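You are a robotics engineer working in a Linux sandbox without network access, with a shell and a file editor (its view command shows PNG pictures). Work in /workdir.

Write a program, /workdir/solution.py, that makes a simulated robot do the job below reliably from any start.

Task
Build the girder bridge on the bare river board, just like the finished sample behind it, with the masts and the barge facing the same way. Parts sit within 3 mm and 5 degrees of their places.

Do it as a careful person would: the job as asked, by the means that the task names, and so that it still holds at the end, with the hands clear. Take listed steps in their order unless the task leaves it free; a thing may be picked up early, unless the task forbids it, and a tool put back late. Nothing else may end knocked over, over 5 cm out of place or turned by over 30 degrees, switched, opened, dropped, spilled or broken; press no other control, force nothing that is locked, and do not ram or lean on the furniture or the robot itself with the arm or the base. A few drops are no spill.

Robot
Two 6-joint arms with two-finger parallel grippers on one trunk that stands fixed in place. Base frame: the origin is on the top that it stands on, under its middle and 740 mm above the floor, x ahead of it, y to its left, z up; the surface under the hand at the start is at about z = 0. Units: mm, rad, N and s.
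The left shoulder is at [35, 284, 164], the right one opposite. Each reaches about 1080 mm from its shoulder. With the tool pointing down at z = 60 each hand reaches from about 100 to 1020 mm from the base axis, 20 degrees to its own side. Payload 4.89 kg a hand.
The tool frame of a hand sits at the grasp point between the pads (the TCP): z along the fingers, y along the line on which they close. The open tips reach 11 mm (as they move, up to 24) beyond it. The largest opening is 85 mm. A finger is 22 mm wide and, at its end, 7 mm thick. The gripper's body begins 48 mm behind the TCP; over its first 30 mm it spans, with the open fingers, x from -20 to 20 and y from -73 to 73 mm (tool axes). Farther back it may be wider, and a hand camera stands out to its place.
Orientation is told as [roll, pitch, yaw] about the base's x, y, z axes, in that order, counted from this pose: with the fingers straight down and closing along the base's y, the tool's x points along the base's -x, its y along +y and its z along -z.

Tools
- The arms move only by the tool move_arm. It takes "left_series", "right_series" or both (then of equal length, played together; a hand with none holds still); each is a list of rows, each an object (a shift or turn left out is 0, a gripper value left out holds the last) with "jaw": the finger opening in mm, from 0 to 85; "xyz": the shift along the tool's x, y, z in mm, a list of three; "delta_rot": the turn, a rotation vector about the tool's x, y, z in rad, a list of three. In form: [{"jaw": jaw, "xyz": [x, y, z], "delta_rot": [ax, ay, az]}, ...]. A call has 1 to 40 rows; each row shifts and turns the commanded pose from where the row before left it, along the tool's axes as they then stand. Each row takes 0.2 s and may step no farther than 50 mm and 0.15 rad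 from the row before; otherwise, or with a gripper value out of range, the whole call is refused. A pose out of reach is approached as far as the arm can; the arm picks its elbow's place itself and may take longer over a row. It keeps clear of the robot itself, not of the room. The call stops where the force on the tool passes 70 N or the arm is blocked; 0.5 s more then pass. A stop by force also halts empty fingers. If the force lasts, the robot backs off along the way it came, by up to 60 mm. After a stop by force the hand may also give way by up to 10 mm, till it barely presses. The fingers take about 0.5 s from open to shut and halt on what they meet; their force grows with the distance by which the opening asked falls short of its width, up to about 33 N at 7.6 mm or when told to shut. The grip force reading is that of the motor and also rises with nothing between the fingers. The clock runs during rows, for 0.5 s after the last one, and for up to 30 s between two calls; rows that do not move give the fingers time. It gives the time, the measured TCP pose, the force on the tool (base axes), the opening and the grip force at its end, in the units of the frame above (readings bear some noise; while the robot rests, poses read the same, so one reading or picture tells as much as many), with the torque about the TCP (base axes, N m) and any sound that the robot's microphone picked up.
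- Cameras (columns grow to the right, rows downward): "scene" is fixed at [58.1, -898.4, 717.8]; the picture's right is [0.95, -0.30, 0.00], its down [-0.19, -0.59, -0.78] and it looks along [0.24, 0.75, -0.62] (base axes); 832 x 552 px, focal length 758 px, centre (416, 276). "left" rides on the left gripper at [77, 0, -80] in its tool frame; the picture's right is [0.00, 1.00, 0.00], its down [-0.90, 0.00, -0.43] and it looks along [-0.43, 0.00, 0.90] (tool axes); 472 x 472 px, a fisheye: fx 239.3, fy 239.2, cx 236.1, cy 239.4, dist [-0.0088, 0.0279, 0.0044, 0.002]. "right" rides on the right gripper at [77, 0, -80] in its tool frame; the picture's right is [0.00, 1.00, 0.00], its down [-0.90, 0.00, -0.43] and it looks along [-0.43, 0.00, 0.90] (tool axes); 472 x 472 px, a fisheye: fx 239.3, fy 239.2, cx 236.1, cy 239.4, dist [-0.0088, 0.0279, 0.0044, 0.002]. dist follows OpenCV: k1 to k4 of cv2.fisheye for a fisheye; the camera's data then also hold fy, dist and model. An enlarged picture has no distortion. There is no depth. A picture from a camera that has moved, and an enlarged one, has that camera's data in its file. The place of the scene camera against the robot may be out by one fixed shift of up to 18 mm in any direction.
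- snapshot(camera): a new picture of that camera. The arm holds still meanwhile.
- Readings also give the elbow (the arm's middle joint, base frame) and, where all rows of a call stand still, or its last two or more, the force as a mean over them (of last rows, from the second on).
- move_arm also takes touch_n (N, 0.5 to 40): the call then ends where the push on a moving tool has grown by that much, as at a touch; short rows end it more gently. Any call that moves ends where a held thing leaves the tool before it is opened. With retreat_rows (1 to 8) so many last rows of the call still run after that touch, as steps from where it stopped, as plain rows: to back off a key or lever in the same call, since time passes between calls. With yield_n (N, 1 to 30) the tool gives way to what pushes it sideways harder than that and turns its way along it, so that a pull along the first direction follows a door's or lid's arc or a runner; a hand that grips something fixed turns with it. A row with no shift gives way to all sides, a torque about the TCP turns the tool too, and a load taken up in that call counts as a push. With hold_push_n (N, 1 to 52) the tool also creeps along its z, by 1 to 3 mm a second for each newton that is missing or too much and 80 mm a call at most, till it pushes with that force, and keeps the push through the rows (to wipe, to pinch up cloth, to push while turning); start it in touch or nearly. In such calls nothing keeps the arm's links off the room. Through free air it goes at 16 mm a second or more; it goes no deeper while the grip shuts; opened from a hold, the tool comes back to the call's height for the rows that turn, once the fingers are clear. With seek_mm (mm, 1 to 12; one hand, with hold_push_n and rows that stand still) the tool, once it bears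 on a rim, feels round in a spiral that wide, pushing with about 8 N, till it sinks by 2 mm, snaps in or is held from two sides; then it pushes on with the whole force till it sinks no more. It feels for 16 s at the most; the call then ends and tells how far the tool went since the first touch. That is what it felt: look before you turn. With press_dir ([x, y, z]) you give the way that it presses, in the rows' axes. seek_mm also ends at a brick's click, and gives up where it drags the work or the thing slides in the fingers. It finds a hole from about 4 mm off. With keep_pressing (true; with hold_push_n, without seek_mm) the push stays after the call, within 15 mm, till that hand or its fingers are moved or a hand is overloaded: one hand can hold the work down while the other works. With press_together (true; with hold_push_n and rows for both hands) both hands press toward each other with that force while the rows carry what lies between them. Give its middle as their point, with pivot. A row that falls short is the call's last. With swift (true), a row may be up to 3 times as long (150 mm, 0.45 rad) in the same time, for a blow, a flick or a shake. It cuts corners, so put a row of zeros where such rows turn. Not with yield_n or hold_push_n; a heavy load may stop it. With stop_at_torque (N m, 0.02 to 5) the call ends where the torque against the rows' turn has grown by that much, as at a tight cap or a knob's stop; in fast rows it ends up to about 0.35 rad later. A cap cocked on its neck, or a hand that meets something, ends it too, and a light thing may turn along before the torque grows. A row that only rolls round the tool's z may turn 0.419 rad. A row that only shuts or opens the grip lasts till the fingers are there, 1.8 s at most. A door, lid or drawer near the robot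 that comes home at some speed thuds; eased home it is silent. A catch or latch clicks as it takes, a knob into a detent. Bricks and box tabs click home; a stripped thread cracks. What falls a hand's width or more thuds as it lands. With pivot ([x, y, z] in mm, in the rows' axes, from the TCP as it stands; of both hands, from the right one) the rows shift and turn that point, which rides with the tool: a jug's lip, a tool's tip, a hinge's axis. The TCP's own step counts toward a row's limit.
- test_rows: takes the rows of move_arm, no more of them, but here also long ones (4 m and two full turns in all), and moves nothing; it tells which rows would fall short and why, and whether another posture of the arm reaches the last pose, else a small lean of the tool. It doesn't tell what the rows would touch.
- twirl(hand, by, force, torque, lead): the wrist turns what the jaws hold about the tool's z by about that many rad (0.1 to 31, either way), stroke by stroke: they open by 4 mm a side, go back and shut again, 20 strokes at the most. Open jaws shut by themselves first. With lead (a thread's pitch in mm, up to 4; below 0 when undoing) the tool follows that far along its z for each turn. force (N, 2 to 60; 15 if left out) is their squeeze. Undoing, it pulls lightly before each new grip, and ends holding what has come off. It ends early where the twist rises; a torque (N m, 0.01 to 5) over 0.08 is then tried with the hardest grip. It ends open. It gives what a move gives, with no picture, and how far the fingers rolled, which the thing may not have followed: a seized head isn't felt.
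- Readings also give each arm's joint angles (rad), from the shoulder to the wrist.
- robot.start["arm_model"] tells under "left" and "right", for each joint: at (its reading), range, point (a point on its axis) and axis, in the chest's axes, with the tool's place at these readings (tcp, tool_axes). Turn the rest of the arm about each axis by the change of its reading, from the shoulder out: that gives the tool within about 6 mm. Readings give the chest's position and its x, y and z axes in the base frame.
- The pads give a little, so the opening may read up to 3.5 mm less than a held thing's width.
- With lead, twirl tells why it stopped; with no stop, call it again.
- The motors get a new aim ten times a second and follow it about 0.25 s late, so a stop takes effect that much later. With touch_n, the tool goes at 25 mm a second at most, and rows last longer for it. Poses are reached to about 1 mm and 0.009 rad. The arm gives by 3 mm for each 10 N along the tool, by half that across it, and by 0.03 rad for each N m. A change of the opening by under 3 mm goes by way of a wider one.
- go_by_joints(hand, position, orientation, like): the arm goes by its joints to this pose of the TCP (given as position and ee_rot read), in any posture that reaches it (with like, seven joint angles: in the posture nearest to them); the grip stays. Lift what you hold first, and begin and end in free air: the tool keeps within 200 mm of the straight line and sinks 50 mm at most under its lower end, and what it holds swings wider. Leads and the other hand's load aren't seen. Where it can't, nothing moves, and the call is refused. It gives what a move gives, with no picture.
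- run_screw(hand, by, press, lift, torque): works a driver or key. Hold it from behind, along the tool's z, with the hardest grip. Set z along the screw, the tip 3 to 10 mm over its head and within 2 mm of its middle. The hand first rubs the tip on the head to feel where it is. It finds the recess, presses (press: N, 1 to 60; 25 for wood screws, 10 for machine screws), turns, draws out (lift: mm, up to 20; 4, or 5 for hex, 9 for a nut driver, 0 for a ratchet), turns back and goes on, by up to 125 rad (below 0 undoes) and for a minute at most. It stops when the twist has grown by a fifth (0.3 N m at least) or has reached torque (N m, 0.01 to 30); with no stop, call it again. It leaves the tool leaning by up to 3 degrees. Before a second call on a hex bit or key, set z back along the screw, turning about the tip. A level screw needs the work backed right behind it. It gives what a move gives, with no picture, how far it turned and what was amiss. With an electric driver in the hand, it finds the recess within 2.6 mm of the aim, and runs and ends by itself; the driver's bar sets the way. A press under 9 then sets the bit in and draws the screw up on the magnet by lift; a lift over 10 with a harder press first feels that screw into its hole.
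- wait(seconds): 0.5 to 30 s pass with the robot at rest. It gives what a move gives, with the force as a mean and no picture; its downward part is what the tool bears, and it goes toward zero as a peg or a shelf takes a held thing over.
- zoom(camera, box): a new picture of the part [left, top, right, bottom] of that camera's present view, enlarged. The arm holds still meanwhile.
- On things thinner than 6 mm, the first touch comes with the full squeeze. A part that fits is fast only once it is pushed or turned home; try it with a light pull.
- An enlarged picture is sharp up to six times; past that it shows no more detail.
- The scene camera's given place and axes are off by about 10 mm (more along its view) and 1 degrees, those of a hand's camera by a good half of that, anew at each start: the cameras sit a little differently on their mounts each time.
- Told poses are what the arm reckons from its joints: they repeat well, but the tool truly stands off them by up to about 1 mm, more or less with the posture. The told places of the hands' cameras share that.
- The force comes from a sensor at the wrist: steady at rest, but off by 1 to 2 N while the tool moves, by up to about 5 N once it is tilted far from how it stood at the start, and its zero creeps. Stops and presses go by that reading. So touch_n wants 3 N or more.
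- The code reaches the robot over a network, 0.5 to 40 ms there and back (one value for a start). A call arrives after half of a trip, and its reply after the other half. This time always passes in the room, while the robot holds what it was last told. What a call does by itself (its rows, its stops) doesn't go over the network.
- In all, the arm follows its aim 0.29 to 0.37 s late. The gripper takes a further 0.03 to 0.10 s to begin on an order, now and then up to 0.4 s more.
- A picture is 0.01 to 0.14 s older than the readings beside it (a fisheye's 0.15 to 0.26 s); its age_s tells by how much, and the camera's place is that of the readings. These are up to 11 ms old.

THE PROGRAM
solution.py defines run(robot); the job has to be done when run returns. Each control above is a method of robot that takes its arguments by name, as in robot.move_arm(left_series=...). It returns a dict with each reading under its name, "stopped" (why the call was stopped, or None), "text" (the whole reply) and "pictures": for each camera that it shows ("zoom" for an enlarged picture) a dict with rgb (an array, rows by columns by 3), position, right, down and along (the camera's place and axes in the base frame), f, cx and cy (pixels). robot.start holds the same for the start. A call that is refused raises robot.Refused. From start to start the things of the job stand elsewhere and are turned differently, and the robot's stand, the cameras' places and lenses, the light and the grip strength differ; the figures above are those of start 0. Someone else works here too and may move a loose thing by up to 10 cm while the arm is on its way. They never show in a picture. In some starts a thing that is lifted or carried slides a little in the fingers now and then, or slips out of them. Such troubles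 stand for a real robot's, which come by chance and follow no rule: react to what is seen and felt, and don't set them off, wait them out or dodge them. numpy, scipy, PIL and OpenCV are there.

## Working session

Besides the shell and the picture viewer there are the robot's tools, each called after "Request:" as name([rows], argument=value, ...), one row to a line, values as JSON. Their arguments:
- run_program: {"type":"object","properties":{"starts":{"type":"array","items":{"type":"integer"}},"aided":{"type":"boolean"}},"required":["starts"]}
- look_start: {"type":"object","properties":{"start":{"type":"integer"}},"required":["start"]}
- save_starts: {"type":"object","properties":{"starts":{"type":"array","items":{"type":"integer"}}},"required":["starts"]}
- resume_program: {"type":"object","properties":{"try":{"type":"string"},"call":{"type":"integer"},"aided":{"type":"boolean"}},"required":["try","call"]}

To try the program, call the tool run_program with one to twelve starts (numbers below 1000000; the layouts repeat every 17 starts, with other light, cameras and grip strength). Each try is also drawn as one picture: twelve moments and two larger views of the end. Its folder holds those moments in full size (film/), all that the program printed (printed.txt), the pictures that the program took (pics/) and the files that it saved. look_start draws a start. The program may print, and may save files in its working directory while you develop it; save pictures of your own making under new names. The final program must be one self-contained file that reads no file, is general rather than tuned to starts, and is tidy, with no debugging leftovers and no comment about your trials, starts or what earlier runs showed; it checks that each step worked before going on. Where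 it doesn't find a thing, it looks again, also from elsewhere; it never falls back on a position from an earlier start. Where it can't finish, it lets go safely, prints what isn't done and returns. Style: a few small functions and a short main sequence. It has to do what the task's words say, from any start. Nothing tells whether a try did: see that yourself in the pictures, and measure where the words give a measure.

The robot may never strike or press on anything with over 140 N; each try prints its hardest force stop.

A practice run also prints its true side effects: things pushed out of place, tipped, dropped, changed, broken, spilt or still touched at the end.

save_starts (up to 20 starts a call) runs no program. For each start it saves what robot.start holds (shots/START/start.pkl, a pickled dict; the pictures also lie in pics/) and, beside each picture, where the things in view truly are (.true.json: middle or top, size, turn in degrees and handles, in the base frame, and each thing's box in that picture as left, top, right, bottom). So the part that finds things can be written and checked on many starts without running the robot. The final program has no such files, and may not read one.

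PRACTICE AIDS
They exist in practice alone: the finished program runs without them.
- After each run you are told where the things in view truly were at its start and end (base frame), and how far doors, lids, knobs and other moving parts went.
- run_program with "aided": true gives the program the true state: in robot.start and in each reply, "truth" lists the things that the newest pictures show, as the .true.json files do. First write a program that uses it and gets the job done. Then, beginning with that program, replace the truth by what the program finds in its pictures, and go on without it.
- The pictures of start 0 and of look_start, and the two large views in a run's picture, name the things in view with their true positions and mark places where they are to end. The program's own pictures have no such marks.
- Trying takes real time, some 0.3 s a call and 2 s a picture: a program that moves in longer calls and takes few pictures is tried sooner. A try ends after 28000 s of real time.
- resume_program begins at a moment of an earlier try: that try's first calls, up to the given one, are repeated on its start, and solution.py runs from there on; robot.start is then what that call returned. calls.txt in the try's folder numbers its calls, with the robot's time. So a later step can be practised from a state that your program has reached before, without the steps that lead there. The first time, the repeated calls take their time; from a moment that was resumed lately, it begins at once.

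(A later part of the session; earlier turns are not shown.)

```bash
cd /workdir; cat src/p4_hand.py src/p5_bench.py
```

```text
# ---------------------------------------------------------------- the hands

DOWN = np.diag([-1.0, 1, -1, 1])
WIDE_OPEN = 85.0


class Trouble(Exception):
    """A step did not work."""


def tip_length(width):
    """How far the fingertips reach beyond the TCP at an opening."""
    return np.sqrt(57.15 ** 2 - (width / 2 - 4.9) ** 2) - 32.6


def finger_boxes(width):
    tip = tip_length(width)
    links = [(11, 7.5, 38, 0), (7.5, 14, 44, 6), (18, 20, 60, 39), (16, 33, 60, 44)]
    return [box(both(x), (s * width / 2, s * (width / 2 + y)), (tip - back, tip - front), "hand")
            for x, y, back, front in links for s in both(1)] + [
        box(both(22), both(64 + width / 9), (-102, -50), "hand")]


@functools.cache
def fingers(width):
    return Shape(finger_boxes(width), piece=100)


@functools.cache
def hull(width):
    """Points all through the gripper and its camera, and round the wrist."""
    body = [box(both(38), both(45), (-170, -70), "hand"), box((38, 105), both(15), (-130, -72), "hand"),
            box((-57, -38), both(15), (-130, -85), "hand")]
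    grids = [np.meshgrid(*[np.linspace(a, b, int((b - a) / 8) + 2)
                           for a, b in zip(corners.min(0), corners.max(0))])
             for corners, _ in finger_boxes(width) + body]
    return np.vstack([np.reshape(grid, (3, -1)).T for grid in grids] + [ring(0, 0, -242, 65)])


class Hand:
    """One arm: T is its TCP's pose; mount and held are its camera's and its load's, in the tool frame."""

    def __init__(self, robot, side):
        self.robot, self.side = robot, side
        self.base = np.add(robot.start["chest position"], robot.start["arm_model"][side]["point"][0])
        self.outward = np.sign(self.base[1])
        self.read(robot.start)
        self.lens = robot.start["pictures"][side]
        self.mount = inv(self.T) @ camera_pose(self.lens)
        self.told_axes = self.mount[:3, :3].copy()
        self.load = self.held = None

    def read(self, reply):
        self.T = pose(*reply[self.side + "_position"], *reply[self.side + "_ee_rot"][::-1]) @ DOWN
        self.force = np.array(reply[self.side + "_force"])
        self.width = reply[self.side + "_width"]

    def heading(self, wrist):
        """The direction of the arm's plane for a place of the wrist."""
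        x, y = wrist[:2] - self.base[:2]
        return np.arctan2(y, x) + self.outward * np.arcsin(min(134 / np.hypot(x, y), 1))

    def reaches(self, T):
        wrist = apply(T, (0, 0, -242))
        across = pose(yaw=self.heading(wrist))[:3, 1]
        ahead = unit(np.cross(T[:3, 2], across))
        span = wrist - 100 * ahead + 134 * self.outward * across - self.base
        spin = np.arctan2(ahead @ T[:3, 1], -ahead @ T[:3, 0])
        return (np.linalg.norm((wrist - self.base)[:2]) > 235 and np.linalg.norm(span) < 803
                and abs(spin) < 2.95)

    def rest(self, radius):
        """A pose behind the table, out of the other arm's way."""
        return pose(*self.base[:2], 400, 2.55 * self.outward) @ pose(radius, 0, 0, 0.3 * self.outward) @ DOWN

    def arc(self, start, goal, step=40):
        """Poses that swing round the arm's base from start to goal, within the wrist's range."""
        def polar(T):
            x, y = T[:2, 3] - self.base[:2]
            roll, pitch, yaw = Rotation.from_matrix((T @ DOWN)[:3, :3]).as_euler("xyz")
            return np.array([np.hypot(x, y), np.arctan2(y, x), T[2, 3],
                             wrap(yaw - self.heading(T[:3, 3])), pitch, roll])

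        a, b = polar(start), polar(goal)
        length = np.linalg.norm((b - a)[:3] * (1, max(a[0], b[0]), 1))
        count = 2 + int(max(length / step, abs(b - a)[3:].max() / 0.11))
        poses = []
        for radius, bearing, z, spin, pitch, roll in np.linspace(a, b, count):
            x, y = self.base[:2] + radius * np.array([np.cos(bearing), np.sin(bearing)])
            poses.append(pose(x, y, z, spin + self.heading(np.array([x, y])), pitch, roll) @ DOWN)
        return poses

    def rows(self, poses, step=45, swing=0.14):
        """The rows that lead along straight lines through poses."""
        rows = []
        for start, goal in zip([self.T, *poses], poses):
            shift, turn = np.split(untwist(inv(start) @ goal), 2)
            count = int(max(np.linalg.norm(shift) / step, np.linalg.norm(turn) / swing)) + 1
            rows += [{"xyz": Rotation.from_rotvec(-turn * i / count).apply(shift / count).tolist(),
                      "delta_rot": (turn / count).tolist()} for i in range(count)]
        return rows

    def can_go(self, poses):
        """Whether the robot itself finds these poses in reach, one after the other."""
        rows = self.rows(poses[::-1][::len(poses) // 20 + 1][::-1], 1000, 3)
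        return "fall short" not in self.robot.test_rows(**{self.side + "_series": rows})["text"]

    def move(self, *poses, jaw=None, step=45, **options):
        """Go through poses and come to rest; tells why the arm stopped early, if it did."""
        rows = self.rows(poses, step) + [{"xyz": [0, 0, 0]}] * 3
        if jaw is not None:
            rows[0] = {**rows[0], "jaw": float(jaw)}
        for first in range(0, len(rows), 40):
            reply = self.robot.move_arm(**{self.side + "_series": rows[first:first + 40]}, **options)
            self.read(reply)
            if reply["stopped"]:
                return reply["stopped"]

    def go(self, *poses, **options):
        stopped = self.move(*poses, **options)
        if stopped:
            raise Trouble(f"the {self.side} arm stopped: {stopped}")

    def settle(self, T):
        """Come as near to a pose as the arm's steps allow."""
        for _ in range(4):
            self.go(T)
            if np.abs(self.T - T)[:2, 3].max() < 0.55 and gap(self.T, T)[1] < 0.007:
                return
        if gap(self.T, T)[0] > 3:
            raise Trouble(f"the {self.side} arm falls short")

    def feel_in(self):
        """Press the load down lightly and feel round for its pegs."""
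        self.read(self.robot.move_arm(**{self.side + "_series": [{"xyz": [0, 0, 0]}] * 3}, hold_push_n=8,
                                      seek_mm=2.5, press_dir=(-self.T[2, :3]).tolist()))

    def refresh(self):
        self.read(self.robot.wait(seconds=0.5))

    def set_jaw(self, width):
        self.read(self.robot.move_arm(**{self.side + "_series": [{"jaw": float(width)}] * 3}))

    @property
    def holding(self):
        return self.load is not None and self.width > 2

    def outline(self):
        """Points all over the gripper and what it holds, in the tool frame."""
        load = [apply(self.held, self.load.kind.shape.mids)] if self.load else []
        return np.vstack([hull(round(self.width)), *load])

    def facing(self, point, distance, yaw, pitch=0.0):
        """The pose from which the camera looks straight at a point."""
        camera = pose(*point, yaw, pitch) @ DOWN
        camera[:3, :3] = camera[:3, :3] @ self.mount[:3, :3]
        return camera @ pose(z=-distance) @ inv(self.mount)

    def look(self, points):
        """An enlarged picture that shows the points, as far as a narrow one can."""
        local = apply(inv(self.T @ self.mount), points)
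        flat = np.clip(local[:, :2] / np.maximum(local[:, 2:], 1), -0.9, 0.9)
        middle, half = (flat.min(0) + flat.max(0)) / 2, max(np.ptp(flat, axis=0).max() / 2, 0.17)
        corners = middle + half * np.array([[(x, y) for x in both(1)] for y in both(1)])
        off_axis = np.arctan(np.linalg.norm(corners, axis=-1, keepdims=True))
        bent = off_axis * np.polyval([*self.lens["dist"][::-1], 1], off_axis ** 2)
        pixels = self.lens["f"] * bent * unit(corners) + [self.lens["cx"], self.lens["cy"]]
        sides = pixels[:, 0, 0].max(), pixels[0, :, 1].max(), pixels[:, 1, 0].min(), pixels[1, :, 1].min()
        box = [int(np.clip(side, 0, len(self.lens["rgb"]))) for side in sides]
        picture = self.robot.zoom(camera=self.side, box=box)["pictures"]["zoom"]
        tool = self.T.copy()
        tool[:3, :3] = camera_pose(picture)[:3, :3] @ self.told_axes.T
        load = [(self.load.kind.shape, tool @ self.held)] if self.load else []
        return View(picture["rgb"].astype(np.float32), picture["f"],
                    np.array([picture["cx"], picture["cy"]]) - 0.5, self, tool,
                    [(fingers(round(self.width)), tool), *load])


def camera_pose(picture):
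    axes = np.transpose([picture[name] for name in ("right", "down", "along")])
    return twist(np.r_[picture["position"], Rotation.from_matrix(axes).as_rotvec()])



# ---------------------------------------------------------------- the bench

FOOT = Shape([post(62, 230), post(78, 30)], piece=100)
TRUNK = Shape([post(70, 130)], piece=100)
CRUISE, CLEARANCE = 100, 15


class Relief:
    """How high things stand over the table, each made wider by a margin."""

    def __init__(self, bodies, margin):
        heights = np.zeros((1500, 1000), np.float32)
        solids = [apply(T, points) for shape, T in bodies for points, _ in shape.solids]
        for points in sorted(solids, key=lambda points: points[:, 2].max()):
            cv2.fillConvexPoly(heights, cv2.convexHull(self.cells(points)), points[:, 2].max())
        self.heights = cv2.dilate(heights, cv2.getStructuringElement(cv2.MORPH_ELLIPSE, (margin | 1,) * 2))

    @staticmethod
    def cells(points):
        return np.rint(points[:, :2] / 2 + (400, 750)).astype(np.int32).clip(0, (999, 1499))

    def rise(self, points):
        """How far points have to go up to be clear."""
        return (self.heights[tuple(self.cells(points).T[::-1])] - points[:, 2]).max()


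class Bench:
    """The table: what is known to stand on it, and the ways of the hands over it.

    A part is in one of the places, or loose, or lost; nothing may reach past x = back.
    """

    def __init__(self, robot):
        self.hands = [Hand(robot, side) for side in ("left", "right")]
        self.board, self.sample = Part(BOARD, seat=pose()), Part(SAMPLE)
        self.places, self.loose, self.lost = design(self.board), [], []
        self.active, self.back = self.hands[0], 580
        self.setbacks, self.chance = 0, np.random.default_rng(0)

    @property
    def built(self):
        return [place for place in self.places if place.T is not None]

    def bodies(self, *skip):
        parts = [self.board, self.sample, *self.places, *self.loose]
        return ([(part.kind.shape, part.T) for part in parts if part.T is not None and part not in skip]
                + [(FOOT, pose(*hand.base[:2])) for hand in self.hands] + [(TRUNK, pose())])

    def seated(self, place, T):
        distance, angle = gap(self.board.T @ place.seat, T)
        return distance < 2.5 and angle < 0.07

    def admit(self, kind, T):
        """Note a part that was seen at a pose."""
        for place, yaw in itertools.product(self.places, kind.yaws):
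            if place.kind is kind and place.T is None and self.seated(place, T @ pose(yaw=yaw)):
                place.T = T @ pose(yaw=yaw)
                return
        on_table = tilt_of(T) < 0.06 and T[2, 3] < 2
        self.loose.append(Part(kind, pose(*T[:2, 3], 0, yaw_of(T)) if on_table else T))

    def lose(self, part):
        """Note that a part is not where it was."""
        note("  lost", part.kind.name, show(part.T))
        self.lost.append(Part(part.kind, part.T))
        if part in self.loose:
            self.loose.remove(part)
        part.T = None

    def spots(self, step):
        """Points on the part of the table that the hands work over."""
        x, y = self.board.T[:2, 3]
        return np.array([(u, v, 0) for u in np.arange(130, x + 220, step) for v in y + np.arange(-400, 401, step)])

    def above(self, hand, poses):
        """The lowest height at which a hand can pass through poses, well clear of everything."""
        relief, outline = Relief(self.bodies(), 24), hand.outline()
        clouds = [apply(T, outline) for T in poses]
        return max(T[2, 3] + max(relief.rise(cloud) + CLEARANCE, CRUISE - cloud[:, 2].min())
                   for T, cloud in zip(poses, clouds))

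    def high_routes(self, hand, goal):
        """Ways up, across and down to a goal."""
        way, outline = hand.arc(hand.T, goal), hand.outline()
        for T in way[1:]:
            T[0, 3] -= max(0, apply(T, outline)[:, 0].max() - self.back)
        clear = self.above(hand, way)
        return [[pose(z=max(level - T[2, 3], 0)) @ T for T in way] + [goal]
                for level in (max(clear, hand.T[2, 3], goal[2, 3]), clear)]

    def low_routes(self, hand, goal):
        """Ways that keep a load just clear of what it passes, the shortest and lowest first."""
        relief, outline = Relief(self.bodies(), 10), hand.outline()
        direct = hand.arc(hand.T, goal, 14)
        middle, routes = direct[len(direct) // 2], []
        vias = [pose(*(spot - middle[:3, 3])[:2]) @ middle for spot in self.spots(70)]
        for via in [middle] + [via for via in vias if gap(via, middle)[0] < 280 and hand.reaches(via)]:
            way = hand.arc(hand.T, via, 14) + hand.arc(via, goal, 14)[1:]
            clouds = [apply(T, outline) for T in way]
            if max(cloud[:, 0].max() for cloud in clouds) < self.back + 10:
                needed = [T[2, 3] + relief.rise(cloud) + CLEARANCE for T, cloud in zip(way, clouds)]
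                lifts = ndimage.maximum_filter1d(needed, 3) - [T[2, 3] for T in way]
                heights = lifts + [cloud[:, 2].min() for cloud in clouds]
                routes.append(((heights + 15).sum(), [pose(z=lift) @ T for lift, T in zip(lifts, way)] + [goal]))
        return [route for _, route in sorted(routes, key=lambda rated: rated[0])[:3]]

    def steer(self, hand, goal, jaw=None):
        """Bring a hand to a pose; tells whether there was a way."""
        if gap(hand.T, hand.rest(620))[0] < 20:
            hand.go(hand.rest(400))
        for route in (self.low_routes(hand, goal) if hand.load else []) + self.high_routes(hand, goal):
            if hand.can_go(route):
                hand.go(*route, jaw=jaw, step=16 if hand.load else 45)
                return True
        return False

    def park(self, hand):
        if gap(hand.T, hand.rest(620))[0] > 20:
            if not self.steer(hand, hand.rest(400)):
                raise Trouble(f"the {hand.side} arm does not get out of the way")
            hand.go(hand.rest(620))

    def other(self, hand):
        return self.hands[hand is self.hands[0]]

    def nearest(self, point):
        """The hand to send to a point; the one at work is preferred."""
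        return min(self.hands, key=lambda hand: np.linalg.norm(point - hand.base) - 300 * (hand is self.active))

    def travel(self, hand, goal, jaw=None):
        """Give a hand the table to itself and bring it to a pose; tells whether it could."""
        if not hand.reaches(goal) or apply(goal, hand.outline())[:, 0].max() > self.back:
            return False
        self.park(self.other(hand))
        self.active = hand
        return self.steer(hand, goal, jaw)

    def views(self, hand, vantages, points, count):
        """Views of points from so many of the vantages, each raised till it is clear."""
        views = []
        for T in vantages:
            if len(views) < count and self.travel(hand, pose(z=max(self.above(hand, [T]) - T[2, 3], 0)) @ T):
                views.append(hand.look(points))
        return views

    def views_round(self, aim, half, stances, count):
        """Views of the surroundings of a point from so many stances: distance, yaw and pitch."""
        first, views = self.nearest(aim), []
        for hand in (first, self.other(first)):
            if 2 * len(views) < count:
                vantages = [hand.facing(aim, *stance) for stance in stances]
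                views += self.views(hand, vantages, around(aim, half), count - len(views))
        return views
```

```bash
cd /workdir; cat src/p6_survey.py src/p7_grips.py
```

```text
# ---------------------------------------------------------------- getting to know the table

ALL_ROUND = [(330, yaw, pitch) for yaw, pitch in
             ((0, 0.43), (0, -0.2), (1.2, -0.1), (2.3, -0.1), (-1.2, -0.1), (-2.3, -0.1), (3, 0.1),
              (0.6, 0.1), (-0.6, 0.1), (0, 0.8))]


def around(point, half):
    return point + box(both(half), both(half), (0, 1), "")[0]


def corners(part, margin=8):
    shape = part.kind.shape
    return apply(part.T, box(*np.transpose([shape.low - margin, shape.high + margin]), "")[0])


def standing(part):
    return tilt_of(part.T) < 0.02 and part.T[2, 3] < 2


def find_board(bench, turn):
    views = []
    for hand in bench.hands:
        for y in hand.outward * np.array([600, 200]):
            views += bench.views(hand, [pose(400, y, 400, turn, 0.3) @ DOWN], around((350, y, 0), 330), 1)
    for poses in guesses(BOARD, pose(), views, bench.bodies(bench.board), (400, 0), (300, 900)):
        return poses[0][1]
    raise Trouble("the river board is not found")


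def tune_camera(bench, hand):
    """Calibrate a hand's camera on the board, and tell the board's two ends apart."""
    board, views = bench.board, []
    for along, *stance in ((-110, 220, 0, 0), (110, 220, 0, 0), (90, 260, 1.3, 0), (-90, 260, 1.3, 0),
                           (0, 330, 0, 0.4), (-90, 260, -1.3, 0), (90, 260, -1.3, 0), (110, 320, -0.6, -0.25),
                           (-110, 320, -0.6, -0.25), (-110, 320, 0.6, -0.25), (110, 320, 0.6, -0.25)):
        aim = apply(board.T, (along, 0, 0))
        views += bench.views(hand, [hand.facing(aim, *stance)], around(aim, 120), 1)
    if len(views) < 3:
        raise Trouble(f"the {hand.side} camera does not get to see the board")
    for _ in range(2):
        board.T = calibrate(hand, board.T, views)
        board.T, match = max((fit(BOARD.shape, board.T @ pose(yaw=yaw), views, [], leeway(BOARD.shape, 1))
                              for yaw in (0, np.pi)), key=lambda result: result[1])
    note("tuned", hand.side, len(views), show(board.T), match)
    if match < GOOD_MATCH:
        raise Trouble(f"the {hand.side} camera does not make out the board")


def read_sample(bench, turn):
    """Find the sample, and turn the places of the masts and the barge as it shows them."""
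    behind, sample, views = bench.board.T[:3, 3] + (330, 0, 60), bench.sample, []
    for aim in behind + np.outer(both(100), (0, 1, 0)):
        views += bench.views_round(aim, 170, [(420, turn, -0.2), (420, turn, -0.45)], 1)
    sample.T = find(SAMPLE, views, bench.bodies(sample), behind, 150)
    if sample.T is None:
        raise Trouble("the finished sample is not found")
    bench.back = corners(sample, 0)[:, 0].max() - 5
    for place in bench.places:
        if place.kind in (BARGE, MAST):
            shape, shown = place.kind.shape, sample.T @ ON_PLINTH @ place.seat
            stances = [(280, turn + yaw, -0.3) for yaw in (-0.4, 0.4, 0)]
            views = bench.views_round(apply(shown, shape.middle), 70, stances, 2)
            yaws = np.arange(0, 2 * np.pi, np.pi if place.kind is BARGE else np.pi / 2)
            matches = [fit(shape, shown @ pose(yaw=yaw), views, bench.bodies(), leeway(shape, 1))[1]
                       for yaw in yaws]
            note("sample", place.kind.name, np.array(matches))
            if max(matches) < GOOD_MATCH:
                raise Trouble(f"the sample's {place.kind.name} is not made out")
            place.seat = place.seat @ pose(yaw=yaws[np.argmax(matches - 0.1 * (yaws > 0))])


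def remeasure(bench, part, views, slack):
    """Correct a part's pose from views; tells whether they show it there."""
    play = leeway(part.kind.shape, slack, level=tilt_of(part.T) < 0.02)
    T, match = fit(part.kind.shape, part.T, views, bench.bodies(part), play)
    note("  remeasure", part.kind.name, show(T), match)
    if match > GOOD_MATCH:
        part.T = T
    return match > GOOD_MATCH


def measure_bridge(bench, views, reach=0):
    """Correct the poses of the board and all on it; with a reach, it is sought if it has moved."""
    parts = [bench.board, *bench.built]
    back, others = inv(bench.board.T), bench.bodies(*parts)
    bridge = assembly("bridge", [(part.kind.shape, back @ part.T) for part in parts])
    T, match = fit(bridge.shape, bench.board.T, views, others, leeway(bridge.shape, 3))
    note("  bridge", show(T), match)
    if match < GOOD_MATCH:
        T = find(bridge, views, others, bench.board.T[:3, 3], reach) if reach else None
    if T is None:
        raise Trouble("the river board is not where it was")
    for part in parts:
        part.T = T @ back @ part.T


def check(bench, parts, views):
    """Of the parts that the views should show, note those that are not there as lost."""
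    for part in list(parts):
        others, shape = bench.bodies(part), part.kind.shape
        showing = [view for view in views if view.shows(part, others)]
        if showing:
            T, match = fit(shape, part.T, showing, others, leeway(shape, 1.5))
            note("  check", part.kind.name, len(showing), match, dd(inv(part.T) @ T)[[0, 1, 2, 5]])
            if match < 0.55 or gap(T, part.T)[0] > 4 or part in bench.places and not bench.seated(part, T):
                bench.lose(part)


def inspect(bench):
    """Look the bridge and its neighbours over."""
    views = []
    for along in both(95):
        views += bench.views_round(apply(bench.board.T, (along, 0, 50)), 130, ALL_ROUND[1:], 4)
    measure_bridge(bench, views, 130)
    check(bench, bench.built + bench.loose, views)


def missing(bench, kind):
    return (sum(place.kind is kind and place.T is None for place in bench.places)
            - sum(part.kind is kind for part in bench.loose))


def take_stock(bench, turn):
    """Look over the whole table for the parts that are missing, large ones first."""
    views = []
    spots = bench.board.T[:3, 3] + np.outer(np.arange(-450, 451, 150), (0, 1, 0))
    for spot in spots[::-int(bench.active.outward)]:
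        for ahead, pitch in ((-110, 0.6), (190, 0.05)):
            aim, hand = spot + (ahead, 0, 0), bench.nearest(spot)
            views += bench.views(hand, [hand.facing(aim, 500, turn, pitch)], around(aim, 200), 1)
    check(bench, bench.loose, views)
    for kind in KINDS:
        for _ in range(missing(bench, kind)):
            T = find(kind, views, bench.bodies(), bench.board.T[:3, 3] + (50, 0, 0), (350, 530))
            note("  stock", kind.name, T is not None and show(T))
            if T is not None:
                bench.admit(kind, T)


def seek(bench, part):
    """Look for a lost part where it was last, then farther afield; tells whether it was found."""
    for offset in [(0, 0, 0), *ring(0, 0, 0, 150, 4)]:
        aim = np.r_[apply(part.T, part.kind.shape.middle)[:2], 20] + offset
        views = bench.views_round(aim, 150, ALL_ROUND, 6)
        check(bench, bench.loose, views)
        T = locate(part.kind, views, bench.bodies(), aim, 170)
        if T is not None:
            bench.admit(part.kind, T)
            return True
    return False


def gather(bench):
    """Make sure that it is known where every part is."""
    while bench.lost:
        part = bench.lost[0]
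        found = missing(bench, part.kind) < 1 or seek(bench, part)
        bench.lost.remove(part)
        if not found:
            print(f"A {part.kind.name} is not found near where it was.")
    if any(missing(bench, kind) > 0 for kind in KINDS):
        take_stock(bench, 0.3 * (bench.setbacks % 3))


def survey(bench):
    """Find the board, calibrate the cameras and read the sample; after a setback, from elsewhere."""
    turn = 0.3 * (bench.setbacks % 3)
    bench.board.T = find_board(bench, turn)
    for hand in bench.hands[::-1]:
        tune_camera(bench, hand)
    read_sample(bench, turn)


# ---------------------------------------------------------------- choosing a grip

@dataclass
class Grip:
    """A way for a hand to hold a part: tool is the TCP's pose in the part's frame."""
    hand: Hand
    part: Part
    tool: np.ndarray
    width: float
    cost: float = 0.0
    spare: float = 12.0

    @property
    def opening(self):
        return round(self.width + self.spare)

    def hover(self):
        """The pose, back along the fingers, in which their tips are clear of the part."""
        nearest = apply(inv(self.tool), self.part.kind.shape.mids)[:, 2].min()
        return self.tool @ pose(z=nearest - tip_length(self.opening) - 12)

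    def sweep(self):
        """Points all through the open gripper as it comes in, and on its tips once they are closed."""
        tips = box(both(11), both(self.width / 2 + 7.5), [tip_length(self.width)], "")[0]
        way = [apply(T, hull(self.opening)) for T in (self.hover, (self.hover + self.tool) / 2, self.tool)]
        return np.vstack([*way, apply(self.tool, tips)])

    def clear_of(self, other):
        """Whether the fingers, open or closed, keep off those of another grip on the part."""
        points = apply(inv(self.tool), np.vstack([other.sweep, apply(other.tool, hull(round(other.width)))]))
        return all(fingers(width).distances(points).min() > 2.5 for width in (self.opening, round(self.width)))

    def fits(self):
        """Whether the open fingers pass the part itself."""
        points = apply(inv(self.tool), self.part.kind.shape.mids)
        return min(fingers(self.opening).distances(points + (0, 0, back)).min() for back in (0, 15, 30)) > 2


def grip_of(hand):
    return Grip(hand, hand.load, inv(hand.held), hand.width + 1)


def grips(hand, part):
    """The grips from above."""
    for rank, (x, z, yaw, width) in enumerate(part.kind.grips):
        for flip, lean in itertools.product((0, np.pi), (0, 0.3, -0.3, 0.55, -0.55)):
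            tips = pose(x, 0, z + 11 * abs(np.sin(lean)), yaw + flip, lean) @ DOWN
            for spare, cost in ((12, 0), (6, 10)):
                yield Grip(hand, part, tips @ pose(z=-tip_length(width)), width, rank + 15 * abs(lean) + cost, spare)


def pinches(hand, part):
    """The grips on a part that lies anyhow, with the fingers pointing more or less down."""
    for rank, (point, axis, width) in enumerate(part.kind.pinches):
        across = (pose(yaw=np.pi / 2), pose(), pose(roll=np.pi / 2))[axis]
        for flip, turn in itertools.product((0, np.pi), np.radians(np.arange(0, 360, 10))):
            middle = pose(*point) @ across @ pose(pitch=turn) @ pose(yaw=flip)
            lean = tilt_of(part.T @ middle @ DOWN)
            if lean < 1.05:
                for aside, depth in itertools.product((0, 5, -5, 8, -8), (8, 5, 3, 2, 1, 0)):
                    cost = rank / 2 + 4 * lean + abs(aside) / 4 + (8 - depth) / 2
                    yield Grip(hand, part, middle @ pose(aside, 0, depth - tip_length(width)), width, cost)


def clearances(bench, *skip):
    return [(Relief(bench.bodies(*skip), margin), cost) for margin, cost in ((14, 0), (8, 3), (3, 12))]


def hindrance(bench, reliefs, grip, T):
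    """What speaks against holding a part at T with a grip; infinite where that cannot be done."""
    if not all(grip.hand.reaches(tool) for tool in (T @ grip.tool, pose(z=110) @ T @ grip.hover)):
        return np.inf
    cloud = apply(T, grip.sweep)
    if cloud[:, 0].max() > bench.back:
        return np.inf
    return next((cost for relief, cost in reliefs if relief.rise(cloud) < 0.3), np.inf)


def cheapest(bench, options, extra_cost):
    """The grip with the least cost in all, or None; after setbacks, chance has a say."""
    def own_cost(grip):
        return grip.cost + 2 * (grip.hand is not bench.active) + min(bench.setbacks, 6) * bench.chance.random()

    found = {}
    for cost, grip in sorted(((own_cost(grip), grip) for grip in options), key=lambda rated: rated[0]):
        if len(found) > 40 or cost > min(found, default=np.inf):
            break
        found[cost + extra_cost(replace(grip))] = grip
    found.pop(np.inf, None)
    return found[min(found)] if found else None


def direct_grip(bench, parts, goal):
    """The best grip on one of the parts with which it can also be set down at a goal, or None."""
    reliefs = {part: clearances(bench, part) for part in parts}

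    def extra_cost(grip):
        part = grip.part
        return (hindrance(bench, reliefs[part], grip, part.T) + gap(goal, part.T)[0] / 500
                + min(hindrance(bench, reliefs[part], grip, goal @ pose(yaw=yaw)) for yaw in part.kind.yaws))

    return cheapest(bench, [grip for part in parts for hand in bench.hands for grip in grips(hand, part)], extra_cost)


def can_stand(grip):
    """Whether the part can be set upright on the table with this grip."""
    return tilt_of(grip.tool @ DOWN) < 1.05 and grip.sweep[:, 2].min() > 0.5


def takeovers(bench, held):
    """The other hand's grips from above that keep clear of the hand that holds a part."""
    for grip in sorted(grips(bench.other(held.hand), held.part), key=lambda grip: grip.cost):
        if grip.clear_of(held) and held.clear_of(grip):
            yield grip


def any_grip(bench, part):
    """The best grip for setting a part upright elsewhere, with one hand or else with two, or None."""
    reliefs = clearances(bench, part)
    kinds, T = (grips, part.T) if standing(part) else (pinches, pose(z=-1.4) @ part.T)
    options = [grip for hand in bench.hands for grip in kinds(hand, part)]

    def picking(grip):
        cost = hindrance(bench, reliefs, grip, T)
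        return cost if cost < np.inf and grip.fits() else np.inf

    def alone(grip):
        return picking(grip) + 4 * tilt_of(grip.tool @ DOWN) if can_stand(grip) else np.inf

    def passed_on(grip):
        cost = picking(grip)
        return cost + next((taken.cost / 2 for taken in takeovers(bench, grip)), np.inf) if cost < np.inf else cost

    return cheapest(bench, options, alone) or cheapest(bench, options, passed_on)
```

```bash
cd /workdir; cat src/p8_job.py src/p9_main.py; cat dev/hooks.py dev/build.sh dev/resume.sh dev/env.py
```

```text
# ---------------------------------------------------------------- picking up

def look_at(bench, hand, part, tool, count=2):
    """Views of a part from either side of a pose of the tool."""
    offsets = [(0, 60), (0, -60), (50, 0), (-50, 0), (0, 0)]
    views = bench.views(hand, [tool @ pose(*offset) for offset in offsets], corners(part, 25), count)
    return views or bench.views_round(apply(part.T, part.kind.shape.middle), 100, ALL_ROUND, count)


def clasp(grip):
    """From where the hand hovers, close it on the part."""
    hand, part = grip.hand, grip.part
    tool = part.T @ grip.tool
    hand.settle(part.T @ grip.hover)
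    hand.go(tool, step=5, touch_n=8)
    hand.settle(tool)
    hand.set_jaw(0)
    note("  grip", dd(inv(tool) @ hand.T), hand.width, hand.force)
    if not -4 < hand.width - grip.width < 2.5:
        hand.set_jaw(grip.opening)
        hand.go(part.T @ grip.hover)
        raise Trouble(f"the fingers missed the {part.kind.name}")
    uncentred = untwist(inv(hand.T) @ tool) * (1, 0, 1, 0, 1, 0)
    hand.load, hand.held = part, twist(uncentred) @ inv(grip.tool)


def draw_out(bench, hand):
    """Draw the load out from under whatever hangs over it."""
    relief = Relief(bench.bodies(), 1)
    load, gripper = apply(hand.T @ hand.held, hand.load.kind.shape.mids), apply(hand.T, hull(round(hand.width)))
    if relief.rise(load) > 10:
        for shift in np.vstack([ring(0, 0, 2, distance, 16) for distance in range(5, 100, 5)]):
            if relief.rise(load + shift) < 8 and relief.rise(gripper + shift) < 0:
                note("  draw out", shift)
                return hand.go(pose(*(shift + 4 * unit(shift) * (1, 1, 0))) @ hand.T, step=5, touch_n=15)


def pick(bench, grip):
    hand, part = grip.hand, grip.part
    note("pick", part.kind.name, hand.side, show(part.T), "cost", grip.cost, "lean", tilt_of(part.T @ grip.tool @ DOWN))
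    views = look_at(bench, hand, part, part.T @ grip.tool)
    T, match = turned_right(part.kind, part.T, views, bench.bodies(part), level=standing(part))
    note("  found", show(T), match)
    if match > GOOD_MATCH:
        turned, part.T = gap(T, part.T)[1] > 0.25, T
        if turned:
            raise Trouble(f"the {part.kind.name} faces another way than it seemed to")
        if not bench.travel(hand, part.T @ grip.hover, jaw=grip.opening):
            raise Trouble(f"the {hand.side} hand does not get to the {part.kind.name}")
        view = hand.look(corners(part))
        if remeasure(bench, part, [view], 2) and remeasure(bench, part, [*views, view], 1):
            clasp(grip)
            bench.loose.remove(part)
            return draw_out(bench, hand)
    bench.lose(part)
    raise Trouble(f"the {part.kind.name} is no longer there")


def measure_load(bench, hand, view):
    """Find how the load lies in the fingers, slid along them or in any way; tells whether it is seen."""
    view, shape = replace(view, blocking=view.blocking[:1]), hand.load.kind.shape
    plays = np.array([(0.03, 0.4, 4, 0.005, 0.03, 0.005), (8, 0.6, 8, 0.02, 0.2, 0.02)])
    results = [fit(shape, view.tool @ hand.held, [view], bench.bodies(), play, view.tool) for play in plays]
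    note("  load", *[f"{dd(inv(view.tool) @ T @ inv(hand.held))} {match:.2f}" for T, match in results])
    T, match = results[int(results[1][1] > results[0][1] + 0.04)]
    if match > GOOD_MATCH:
        hand.held = inv(view.tool) @ T
    return match > GOOD_MATCH


# ---------------------------------------------------------------- setting down

HOVER, LAST_STRETCH = 19, 11


def carry(bench, hand, goal):
    """Bring the load to just above a goal."""
    if not bench.travel(hand, pose(z=HOVER) @ goal @ inv(hand.held)):
        raise Trouble(f"the {hand.side} hand does not get there with the {hand.load.kind.name}")


def height_over(hand, goal):
    return (hand.T @ hand.held - goal)[2, 3]


def lower(hand, goal):
    """Let the load down gently on a goal, till it meets something."""
    hand.settle(pose(z=LAST_STRETCH) @ goal @ inv(hand.held))
    note("  settled", dd(inv(goal) @ hand.T @ hand.held), hand.force)
    stopped = hand.move(pose(z=-LAST_STRETCH - 7) @ hand.T, step=1, touch_n=8)
    note("  down", dd(inv(goal) @ hand.T @ hand.held), hand.force, bool(stopped))
    if not stopped or not hand.holding:
        raise Trouble(f"the {hand.load.kind.name} has left the fingers or meets nothing")


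def release(hand):
    """Let go of the load and draw the fingers back from it."""
    grip = grip_of(hand)
    hand.set_jaw(min(grip.opening, WIDE_OPEN))
    hand.load = None
    hand.go(hand.T @ hand.held @ grip.hover, step=15)


def free_spot(bench, grip):
    """A pose on the bare table for the load, from which it can go on to one of its places, or None."""
    hand, part = grip.hand, grip.part
    here, reliefs, roomy = hand.T @ hand.held, clearances(bench)[:1], Relief(bench.bodies(), 30)
    goal = next(bench.board.T @ place.seat for place in bench.places if place.kind is part.kind and place.T is None)

    def effort(T):
        distance, angle = gap(hand.T, T @ grip.tool)
        return distance + 40 * angle + gap(T, goal)[0] / 2

    poses = [pose(*spot, yaw) for spot in bench.spots(40) for yaw in np.arange(12) * np.pi / 6
             if np.linalg.norm((spot - here[:3, 3])[:2]) > 70]
    free = (T for T in sorted(poses, key=effort) if roomy.rise(apply(T, part.kind.shape.mids)) < 1
            and hindrance(bench, reliefs, grip, T) < np.inf)
    free = list(itertools.islice(free, 200))
    return next((T for T in free[::8] if direct_grip(bench, [Part(part.kind, T)], goal)), free[0] if free else None)


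def meetings(bench, held, taken):
    """Poses of a part in the air at which two hands can both hold it, over the barest places first."""
    relief, shape = Relief(bench.bodies(), 70), held.part.kind.shape
    giving, taking = held.tool[:3, 2], taken.tool[:3, 2]
    turn = Rotation.align_vectors([(0, taken.hand.outward, 0), (0, 0, -1)],
                                  unit(np.array([giving - taking, giving + taking - taken.tool[:3, 0] / 20])))[0]
    for spot in sorted(bench.spots(70), key=lambda spot: relief.rise(spot[None]) + abs(spot[1]) / 5):
        for pitch, yaw in itertools.product((0, 0.7, -0.7), (0, 0.5, -0.5)):
            T = pose(*spot, yaw, pitch) @ twist(np.r_[0, 0, 0, turn.as_rotvec()]) @ pose(*-shape.middle)
            cloud = apply(T, np.vstack([held.sweep, taken.sweep, shape.mids]))
            T[2, 3] += max(relief.rise(cloud) + CLEARANCE, CRUISE - cloud[:, 2].min())
            if cloud[:, 0].max() < bench.back and all(
                    grip.hand.reaches(T @ grip.hover @ pose(z=on)) for grip in (held, taken) for on in (-50, 50)):
                yield T


def hand_over(bench, giver):
    """Pass the load to the other hand, which takes it with a grip from above; gives that hand."""
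    held, taker, part = grip_of(giver), bench.other(giver), giver.load
    for taken in itertools.islice(takeovers(bench, held), 4):
        for T in itertools.islice(meetings(bench, held, taken), 3):
            note("  meeting", show(T), taken.cost)
            if bench.travel(giver, T @ held.tool) and bench.steer(taker, T @ taken.hover @ pose(z=-40), taken.opening):
                measure_load(bench, giver, giver.look(corners(Part(part.kind, T))))
                part.T = giver.T @ giver.held
                view, others = taker.look(corners(part)), [(fingers(round(giver.width)), giver.T)]
                T, match = fit(part.kind.shape, part.T, [view], others, np.repeat([0.7, 0.01], 3))
                note("  offered", dd(inv(part.T) @ T), match)
                part.T = T if match > GOOD_MATCH else part.T
                clasp(taken)
                release(giver)
                return taker
    raise Trouble(f"the {part.kind.name} cannot be passed to the other hand")


def set_aside(bench, hand):
    """Stand the load on a free spot of the table."""
    if not can_stand(grip_of(hand)):
        hand = hand_over(bench, hand)
    part, goal = hand.load, free_spot(bench, grip_of(hand))
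    if goal is None:
        raise Trouble(f"there is no room for the {part.kind.name}")
    note("  aside", show(goal))
    carry(bench, hand, goal)
    measure_load(bench, hand, hand.look(corners(Part(part.kind, goal), 15)))
    lower(hand, goal)
    part.T = goal
    bench.loose.append(part)
    release(hand)
    if not remeasure(bench, part, look_at(bench, hand, part, hand.T), 3):
        bench.lose(part)
        raise Trouble(f"the {part.kind.name} does not stand where it was put")


def move_aside(bench, part):
    """Stand a part on a free spot; if it is hemmed in, one of its neighbours goes first."""
    neighbours = sorted(bench.loose, key=lambda other: gap(other.T, part.T)[0])[:4]
    grip = next(filter(None, (any_grip(bench, other) for other in neighbours)), None)
    if grip is None:
        raise Trouble(f"the fingers do not get at the {part.kind.name}")
    pick(bench, grip)
    set_aside(bench, grip.hand)


# ---------------------------------------------------------------- building

def measure_site(bench, place, views):
    """Measure the parts that carry a place; gives the pose that their pegs ask for."""
    measure_bridge(bench, views)
    for support in place.supports:
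        remeasure(bench, support, views, 0.7)
    holes = np.array([(x, y, 0.0) for x, y in place.kind.holes])
    T = place.supports[0].T @ inv(place.supports[0].seat) @ place.seat
    misses = []
    for hole in apply(place.seat, holes):
        under = min(place.supports, key=lambda support: np.linalg.norm(support.seat[:3, 3] - hole))
        misses.append(apply(inv(T) @ under.T @ inv(under.seat), hole))
    misses = misses - holes
    return T @ pose(*misses.mean(0), np.cross(holes, misses)[:, 2].sum() / ((holes ** 2).sum() + 1))


def best_turn(bench, grip, goal):
    """Of the turns that leave a part as it is, the one with which it is best set down at a goal."""
    reliefs = clearances(bench, grip.part)
    return min((pose(yaw=yaw) for yaw in grip.part.kind.yaws), key=lambda turn: hindrance(
        bench, reliefs, grip, goal @ turn) + gap(grip.part.T, goal @ turn)[1] / 2)


def check_way(bench, hand, start, end):
    """Make sure that the loose parts between two poses stand where they were."""
    count = int(gap(start, end)[0] / 280) + 1
    views = []
    for share in (np.arange(count) + 0.5) / count:
        aim = (start + share * (end - start))[:3, 3] * (1, 1, 0)
        vantages = [hand.facing(aim, 450, yaw_of(hand.T @ DOWN) * turned, 0.3) for turned in (1, 0)]
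        views += bench.views(hand, vantages, around(aim, 190), 1)
    check(bench, bench.loose, views)
    if bench.lost:
        raise Trouble(f"a {bench.lost[0].kind.name} has been moved")


def put(bench, hand, place, turn, views):
    """Bring the load over its pegs and down onto them."""
    goal = measure_site(bench, place, views)
    carry(bench, hand, goal @ turn)
    for _ in range(3):
        view = hand.look(corners(Part(place.kind, goal), 15))
        if not measure_load(bench, hand, view):
            raise Trouble(f"the {place.kind.name} is not as it should be in the hand")
        goal = measure_site(bench, place, [*views, view])
        lower(hand, goal @ turn)
        if height_over(hand, goal) > 2:
            hand.feel_in()
            note("  felt", dd(inv(goal @ turn) @ hand.T @ hand.held), hand.force)
        if height_over(hand, goal) < 2:
            place.T = goal
            return release(hand)
        hand.go(pose(z=HOVER - height_over(hand, goal)) @ hand.T, step=10)
    raise Trouble(f"the {place.kind.name} does not go onto its pegs")


def build(bench, place):
    """Fill a place, or else bring a part for it to where it can be taken."""
    goal, parts = bench.board.T @ place.seat, [part for part in bench.loose if part.kind is place.kind]
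    if not parts:
        raise Trouble(f"no {place.kind.name} is found")
    grip = direct_grip(bench, [part for part in parts if standing(part)], goal)
    if grip is None:
        return move_aside(bench, parts[bench.setbacks % len(parts)])
    hand, turn = grip.hand, best_turn(bench, grip, goal)
    views = look_at(bench, hand, Part(place.kind, goal), goal @ turn @ grip.tool)
    check_way(bench, hand, goal, grip.part.T)
    pick(bench, grip)
    put(bench, hand, place, turn, views)
    seen = remeasure(bench, place, look_at(bench, hand, place, hand.T, 1), 2)
    note("  placed", dd(inv(bench.board.T @ place.seat) @ place.T))
    if not seen or not bench.seated(place, place.T):
        bench.lose(place)
        raise Trouble(f"the {place.kind.name} does not sit in its place")


# ---------------------------------------------------------------- the job

MOST_STEPS, MOST_SETBACKS = 60, 16


def lay_down(bench, hand):
    """Lower the load where it is till it meets something, and let go."""
    hand.move(pose(z=-apply(hand.T, hand.outline())[:, 2].min() - 5) @ hand.T, step=4, touch_n=6)
    bench.lost.append(Part(hand.load.kind, hand.T @ hand.held))
    release(hand)


def free_hands(bench):
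    """Leave both hands empty, open and clear of everything."""
    for hand in bench.hands:
        hand.refresh()
    if all(hand.holding for hand in bench.hands):
        release(bench.active)
    for hand in sorted(bench.hands, key=lambda hand: hand.holding):
        if hand.holding:
            with contextlib.suppress(Trouble):
                set_aside(bench, hand)
    for hand in bench.hands:
        if hand.holding:
            lay_down(bench, hand)
        elif hand.load:
            bench.lost.append(Part(hand.load.kind, hand.T @ hand.held))
            hand.load = None
        hand.go(pose(z=max(bench.above(hand, [hand.T]) - hand.T[2, 3], 0)) @ hand.T, step=20)
        hand.set_jaw(WIDE_OPEN)


def advance(bench):
    """Do the next thing that needs doing; tells whether the bridge stands complete."""
    gather(bench)
    checkpoint(bench)
    strays = [part for part in bench.loose if not standing(part)]
    open_places = [place for place in bench.places if place.T is None]
    if strays:
        move_aside(bench, strays[bench.setbacks % len(strays)])
    elif open_places:
        build(bench, open_places[0])
    else:
        inspect(bench)
    return not open_places and not bench.lost


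def run(robot):
    bench = Bench(robot)
    surveyed, shaken = False, False
    surveyed = bool(_RESUME)
    for _ in range(MOST_STEPS):
        try:
            if shaken:
                free_hands(bench)
            if not surveyed:
                survey(bench)
            elif shaken:
                inspect(bench)
            surveyed, shaken = True, False
            if advance(bench):
                break
        except (Trouble, robot.Refused) as trouble:
            print(f"Setback: {trouble}.")
            note("TROUBLE", trouble)
            bench.setbacks, shaken = bench.setbacks + 1, True
            if bench.setbacks > MOST_SETBACKS:
                break
    with contextlib.suppress(Trouble, robot.Refused):
        free_hands(bench)
        for hand in bench.hands:
            bench.park(hand)
    undone = [place.kind.name for place in bench.places if place.T is None]
    print(f"Not in place: {', '.join(undone)}." if undone else "The bridge is built.")


# ---- dev hooks
import pickle as _pk, time as _tm, sys as _sys, base64 as _b64
np.set_printoptions(suppress=True, precision=2, linewidth=200)
_LOG, _EV, _CALLS, _CK, _T0 = [], [], [0], {}, _tm.time()
_KINDS = {k.name: k for k in (PIER, BARGE, ABUTMENT, DECK, BRACE, MAST, GIRDER, BOARD, SAMPLE)}
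def note(*a):
    with open('log.txt', 'a') as f:
        print(f'[c{_CALLS[0]} v{len(_LOG)} {_tm.time() - _T0:.0f}s]', *[round(float(x), 2) if isinstance(x, (float, np.floating)) else x for x in a], file=f)
def show(T):
    return f"({T[0,3]:.1f},{T[1,3]:.1f},{T[2,3]:.1f},{np.degrees(yaw_of(T)):.1f}" + (f" up {T[2,:3].round(2)})" if T[2,2] < .999 else ")")
def dd(T):
    return untwist(T) * [1, 1, 1, 57.3, 57.3, 57.3]
class _Proxy:
    def __init__(self, robot): self._r, self.start, self.Refused = robot, robot.start, robot.Refused
    def __getattr__(self, name):
        def call(**kw):
            _CALLS[0] += 1
            reply = getattr(self._r, name)(**kw)
            text = reply.get('text', '')
            if name == 'test_rows' and 'fall short' in text: note('  >> test', text[:400].replace('\n', ' '))
            elif name != 'test_rows' and name != 'zoom':
                if 'seek_mm' in kw: note('  >> seek', text[:500].replace('\n', ' '))
                for line in text.split('\n'):
                    if any(w in line.lower() for w in ('sound', 'thud', 'click')) or (reply.get('stopped') and reply['stopped'] in line and 'as much as was asked' not in line):
                        note('  >>', line[:260], reply.get('time_s'))
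            return reply
        return call
_B = [None]
def _known():
    b = _B[0]
    return [(p.kind.name, p.T) for p in [b.board, b.sample, *b.places, *b.loose] if p.T is not None]
_look = Hand.look
def _logged_look(self, points):
    v = _look(self, points)
    who = [_sys._getframe(i).f_code.co_name for i in (1, 2)]
    _LOG.append(dict(side=self.side, f=v.f, centre=v.centre, tool=v.tool, width=self.width, mount=self.mount.copy(), known=[(k, T) for k, T in _known()], who=who[1] if who[0] == 'views' else who[0],
                     past=[(self.load.kind.name, v.blocking[1][1])] if self.load else []))
    _pk.dump(_LOG, open('views.pkl', 'wb'))
    return v
Hand.look = _logged_look
_init = Bench.__init__
_RESUME = None
def _bench_init(self, robot):
    robot = _Proxy(robot)
    if _RESUME:
        S = _pk.loads(_b64.b64decode(_RESUME)); now = robot._r.wait(seconds=0.5); _CALLS[0] = S['call'] + 1
        for side in S['start']['pictures']: S['start']['pictures'][side]['rgb'] = np.zeros((472, 1))
        robot.start = S['start']
    _init(self, robot); _B[0] = self
    if _RESUME:
        for h, m in zip(self.hands, S['mounts']): h.mount = m; h.read(now)
        self.board.T, self.sample.T, self.back, self.active = S['board'], S['sample'], S['back'], self.hands[S['active']]
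        for p, (T, seat) in zip(self.places, S['places']): p.T, p.seat = T, seat
        self.loose = [Part(_KINDS[n], T) for n, T in S['loose']]
Bench.__init__ = _bench_init
def checkpoint(b):
    st = {k: v for k, v in b.hands[0].robot.start.items() if k not in ('pictures', 'text', 'truth')}
    st['pictures'] = {s: {k: v for k, v in b.hands[0].robot.start['pictures'][s].items() if k != 'rgb'} for s in ('left', 'right')}
    _CK[_CALLS[0]] = _pk.dumps(dict(call=_CALLS[0], start=st, mounts=[h.mount for h in b.hands], board=b.board.T, sample=b.sample.T, back=b.back, active=b.hands.index(b.active),
        places=[(p.T, p.seat) for p in b.places], loose=[(p.kind.name, p.T) for p in b.loose]))
    _pk.dump(_CK, open('checkpoints.pkl', 'wb'))
    note('checkpoint')
#!/bin/bash
# build.sh [extra files] : development build
cd /workdir
cat src/p*.py dev/hooks.py "$@" > solution.py
python -c "import ast;ast.parse(open('solution.py').read())" && wc -l solution.py
#!/bin/bash
# resume.sh run call  : append the saved state to solution.py
cd /workdir; python -c "
import pickle,base64
print('_RESUME =',repr(base64.b64encode(pickle.load(open('runs/$1/checkpoints.pkl','rb'))[$2]).decode()))" >> solution.py
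# offline helpers: load source parts, recorded views, truth
import sys,glob,pickle,json,time,re,os
sys.path.insert(0,'/workdir/dev')
from mont import mont
for _f in sorted(glob.glob('/workdir/src/p*.py')): exec(compile(open(_f).read(),_f,'exec'))
np.set_printoptions(suppress=True,precision=2,linewidth=200)
class H: pass
def note(*a): print(*a)
BYNAME={k.name:k for k in (PIER,BARGE,ABUTMENT,DECK,BRACE,MAST,GIRDER,BOARD,SAMPLE)}
def show(T):
    return f"({T[0,3]:.1f},{T[1,3]:.1f},{T[2,3]:.1f},{np.degrees(yaw_of(T)):.1f}" + (f" up {T[2,:3].round(2)})" if T[2,2] < .999 else ")")
def dd(T): return untwist(T) * [1, 1, 1, 57.3, 57.3, 57.3]
def load(run,final=True):
    L=pickle.load(open(f'/workdir/runs/{run}/views.pkl','rb'));F=sorted(glob.glob(f'/workdir/runs/{run}/pics/*_zoom.png'),key=lambda f:int(os.path.basename(f).split('_')[0]))
    assert len(F)==len(L),(len(F),len(L))
    hands={};V=[]
    for l,f in zip(L,F):
        if l['side'] not in hands:
            h=hands[l['side']]=H();h.side=l['side'];h.mount=l['mount'];h.first=l['mount'].copy()
            h.lens={'rgb':cv2.imread(f'/workdir/runs/{run}/pics/000_{h.side}.png')[...,::-1]}
            if 'wood_colour' in globals(): h.wood=wood_colour(h.lens['rgb'])
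        h=hands[l['side']]
        if final: h.mount=l['mount']
        v=View(cv2.imread(f)[...,::-1].astype(np.float32),l['f'],l['centre'],h,l['tool'],[(fingers(round(l['width'])),l['tool'])]+[(BYNAME[n].shape,T) for n,T in l.get('past',[])]);v.who=l['who'];v.file=f;v.log=l;V.append(v)
    return V,hands
NAMES={'stone pier':PIER,'red barge':BARGE,'stone abutment':ABUTMENT,'track deck':DECK,'green top brace':BRACE,'catenary mast':MAST,'green side girder':GIRDER,'river board':BOARD}
BOARDS={2:(329,0),5:(329,0),6:(329,-500),10:(329,100),12:(329,0),14:(229,0)}
def truth(start):
    s=start%17;T={}
    for c in ['scene','left','right']:
        for t in json.load(open(f'/workdir/shots/{s}/pics/000_{c}.true.json'))['things']:
            if t['name'] in NAMES: T[t['name'],tuple(t['centre'])]=t
    out=[]
    for (n,c),t in sorted(T.items()):
        k=NAMES[n];out.append(Part(k,pose(c[0],c[1],0,np.radians(t['yaw']))@pose(*-k.shape.middle[:2])))
    if s==7: out.append(Part(GIRDER,pose(159,-269,0,np.radians(-73))@pose(*-GIRDER.shape.middle[:2])))
    if not any(p.kind is BOARD for p in out): out.append(Part(BOARD,pose(*BOARDS[s],0,-np.pi/2)))
    return out
def draw(v,bodies,k=2,others=()):
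    im=cv2.resize(v.rgb[...,::-1].astype(np.uint8),None,fx=k,fy=k,interpolation=cv2.INTER_CUBIC)
    for i,(S,T) in enumerate(bodies):
        e=visible_edges(S,T,v,[b for j,b in enumerate(bodies) if j!=i]+list(others))
        for a,b in zip(v.project(apply(T,S.mids[e]-S.spans[e]*.3)),v.project(apply(T,S.mids[e]+S.spans[e]*.3))):
            cv2.line(im,tuple(((a*k+(k-1)/2)*16).astype(int)),tuple(((b*k+(k-1)/2)*16).astype(int)),(255,0,255),1,cv2.LINE_AA,4)
    return im
```

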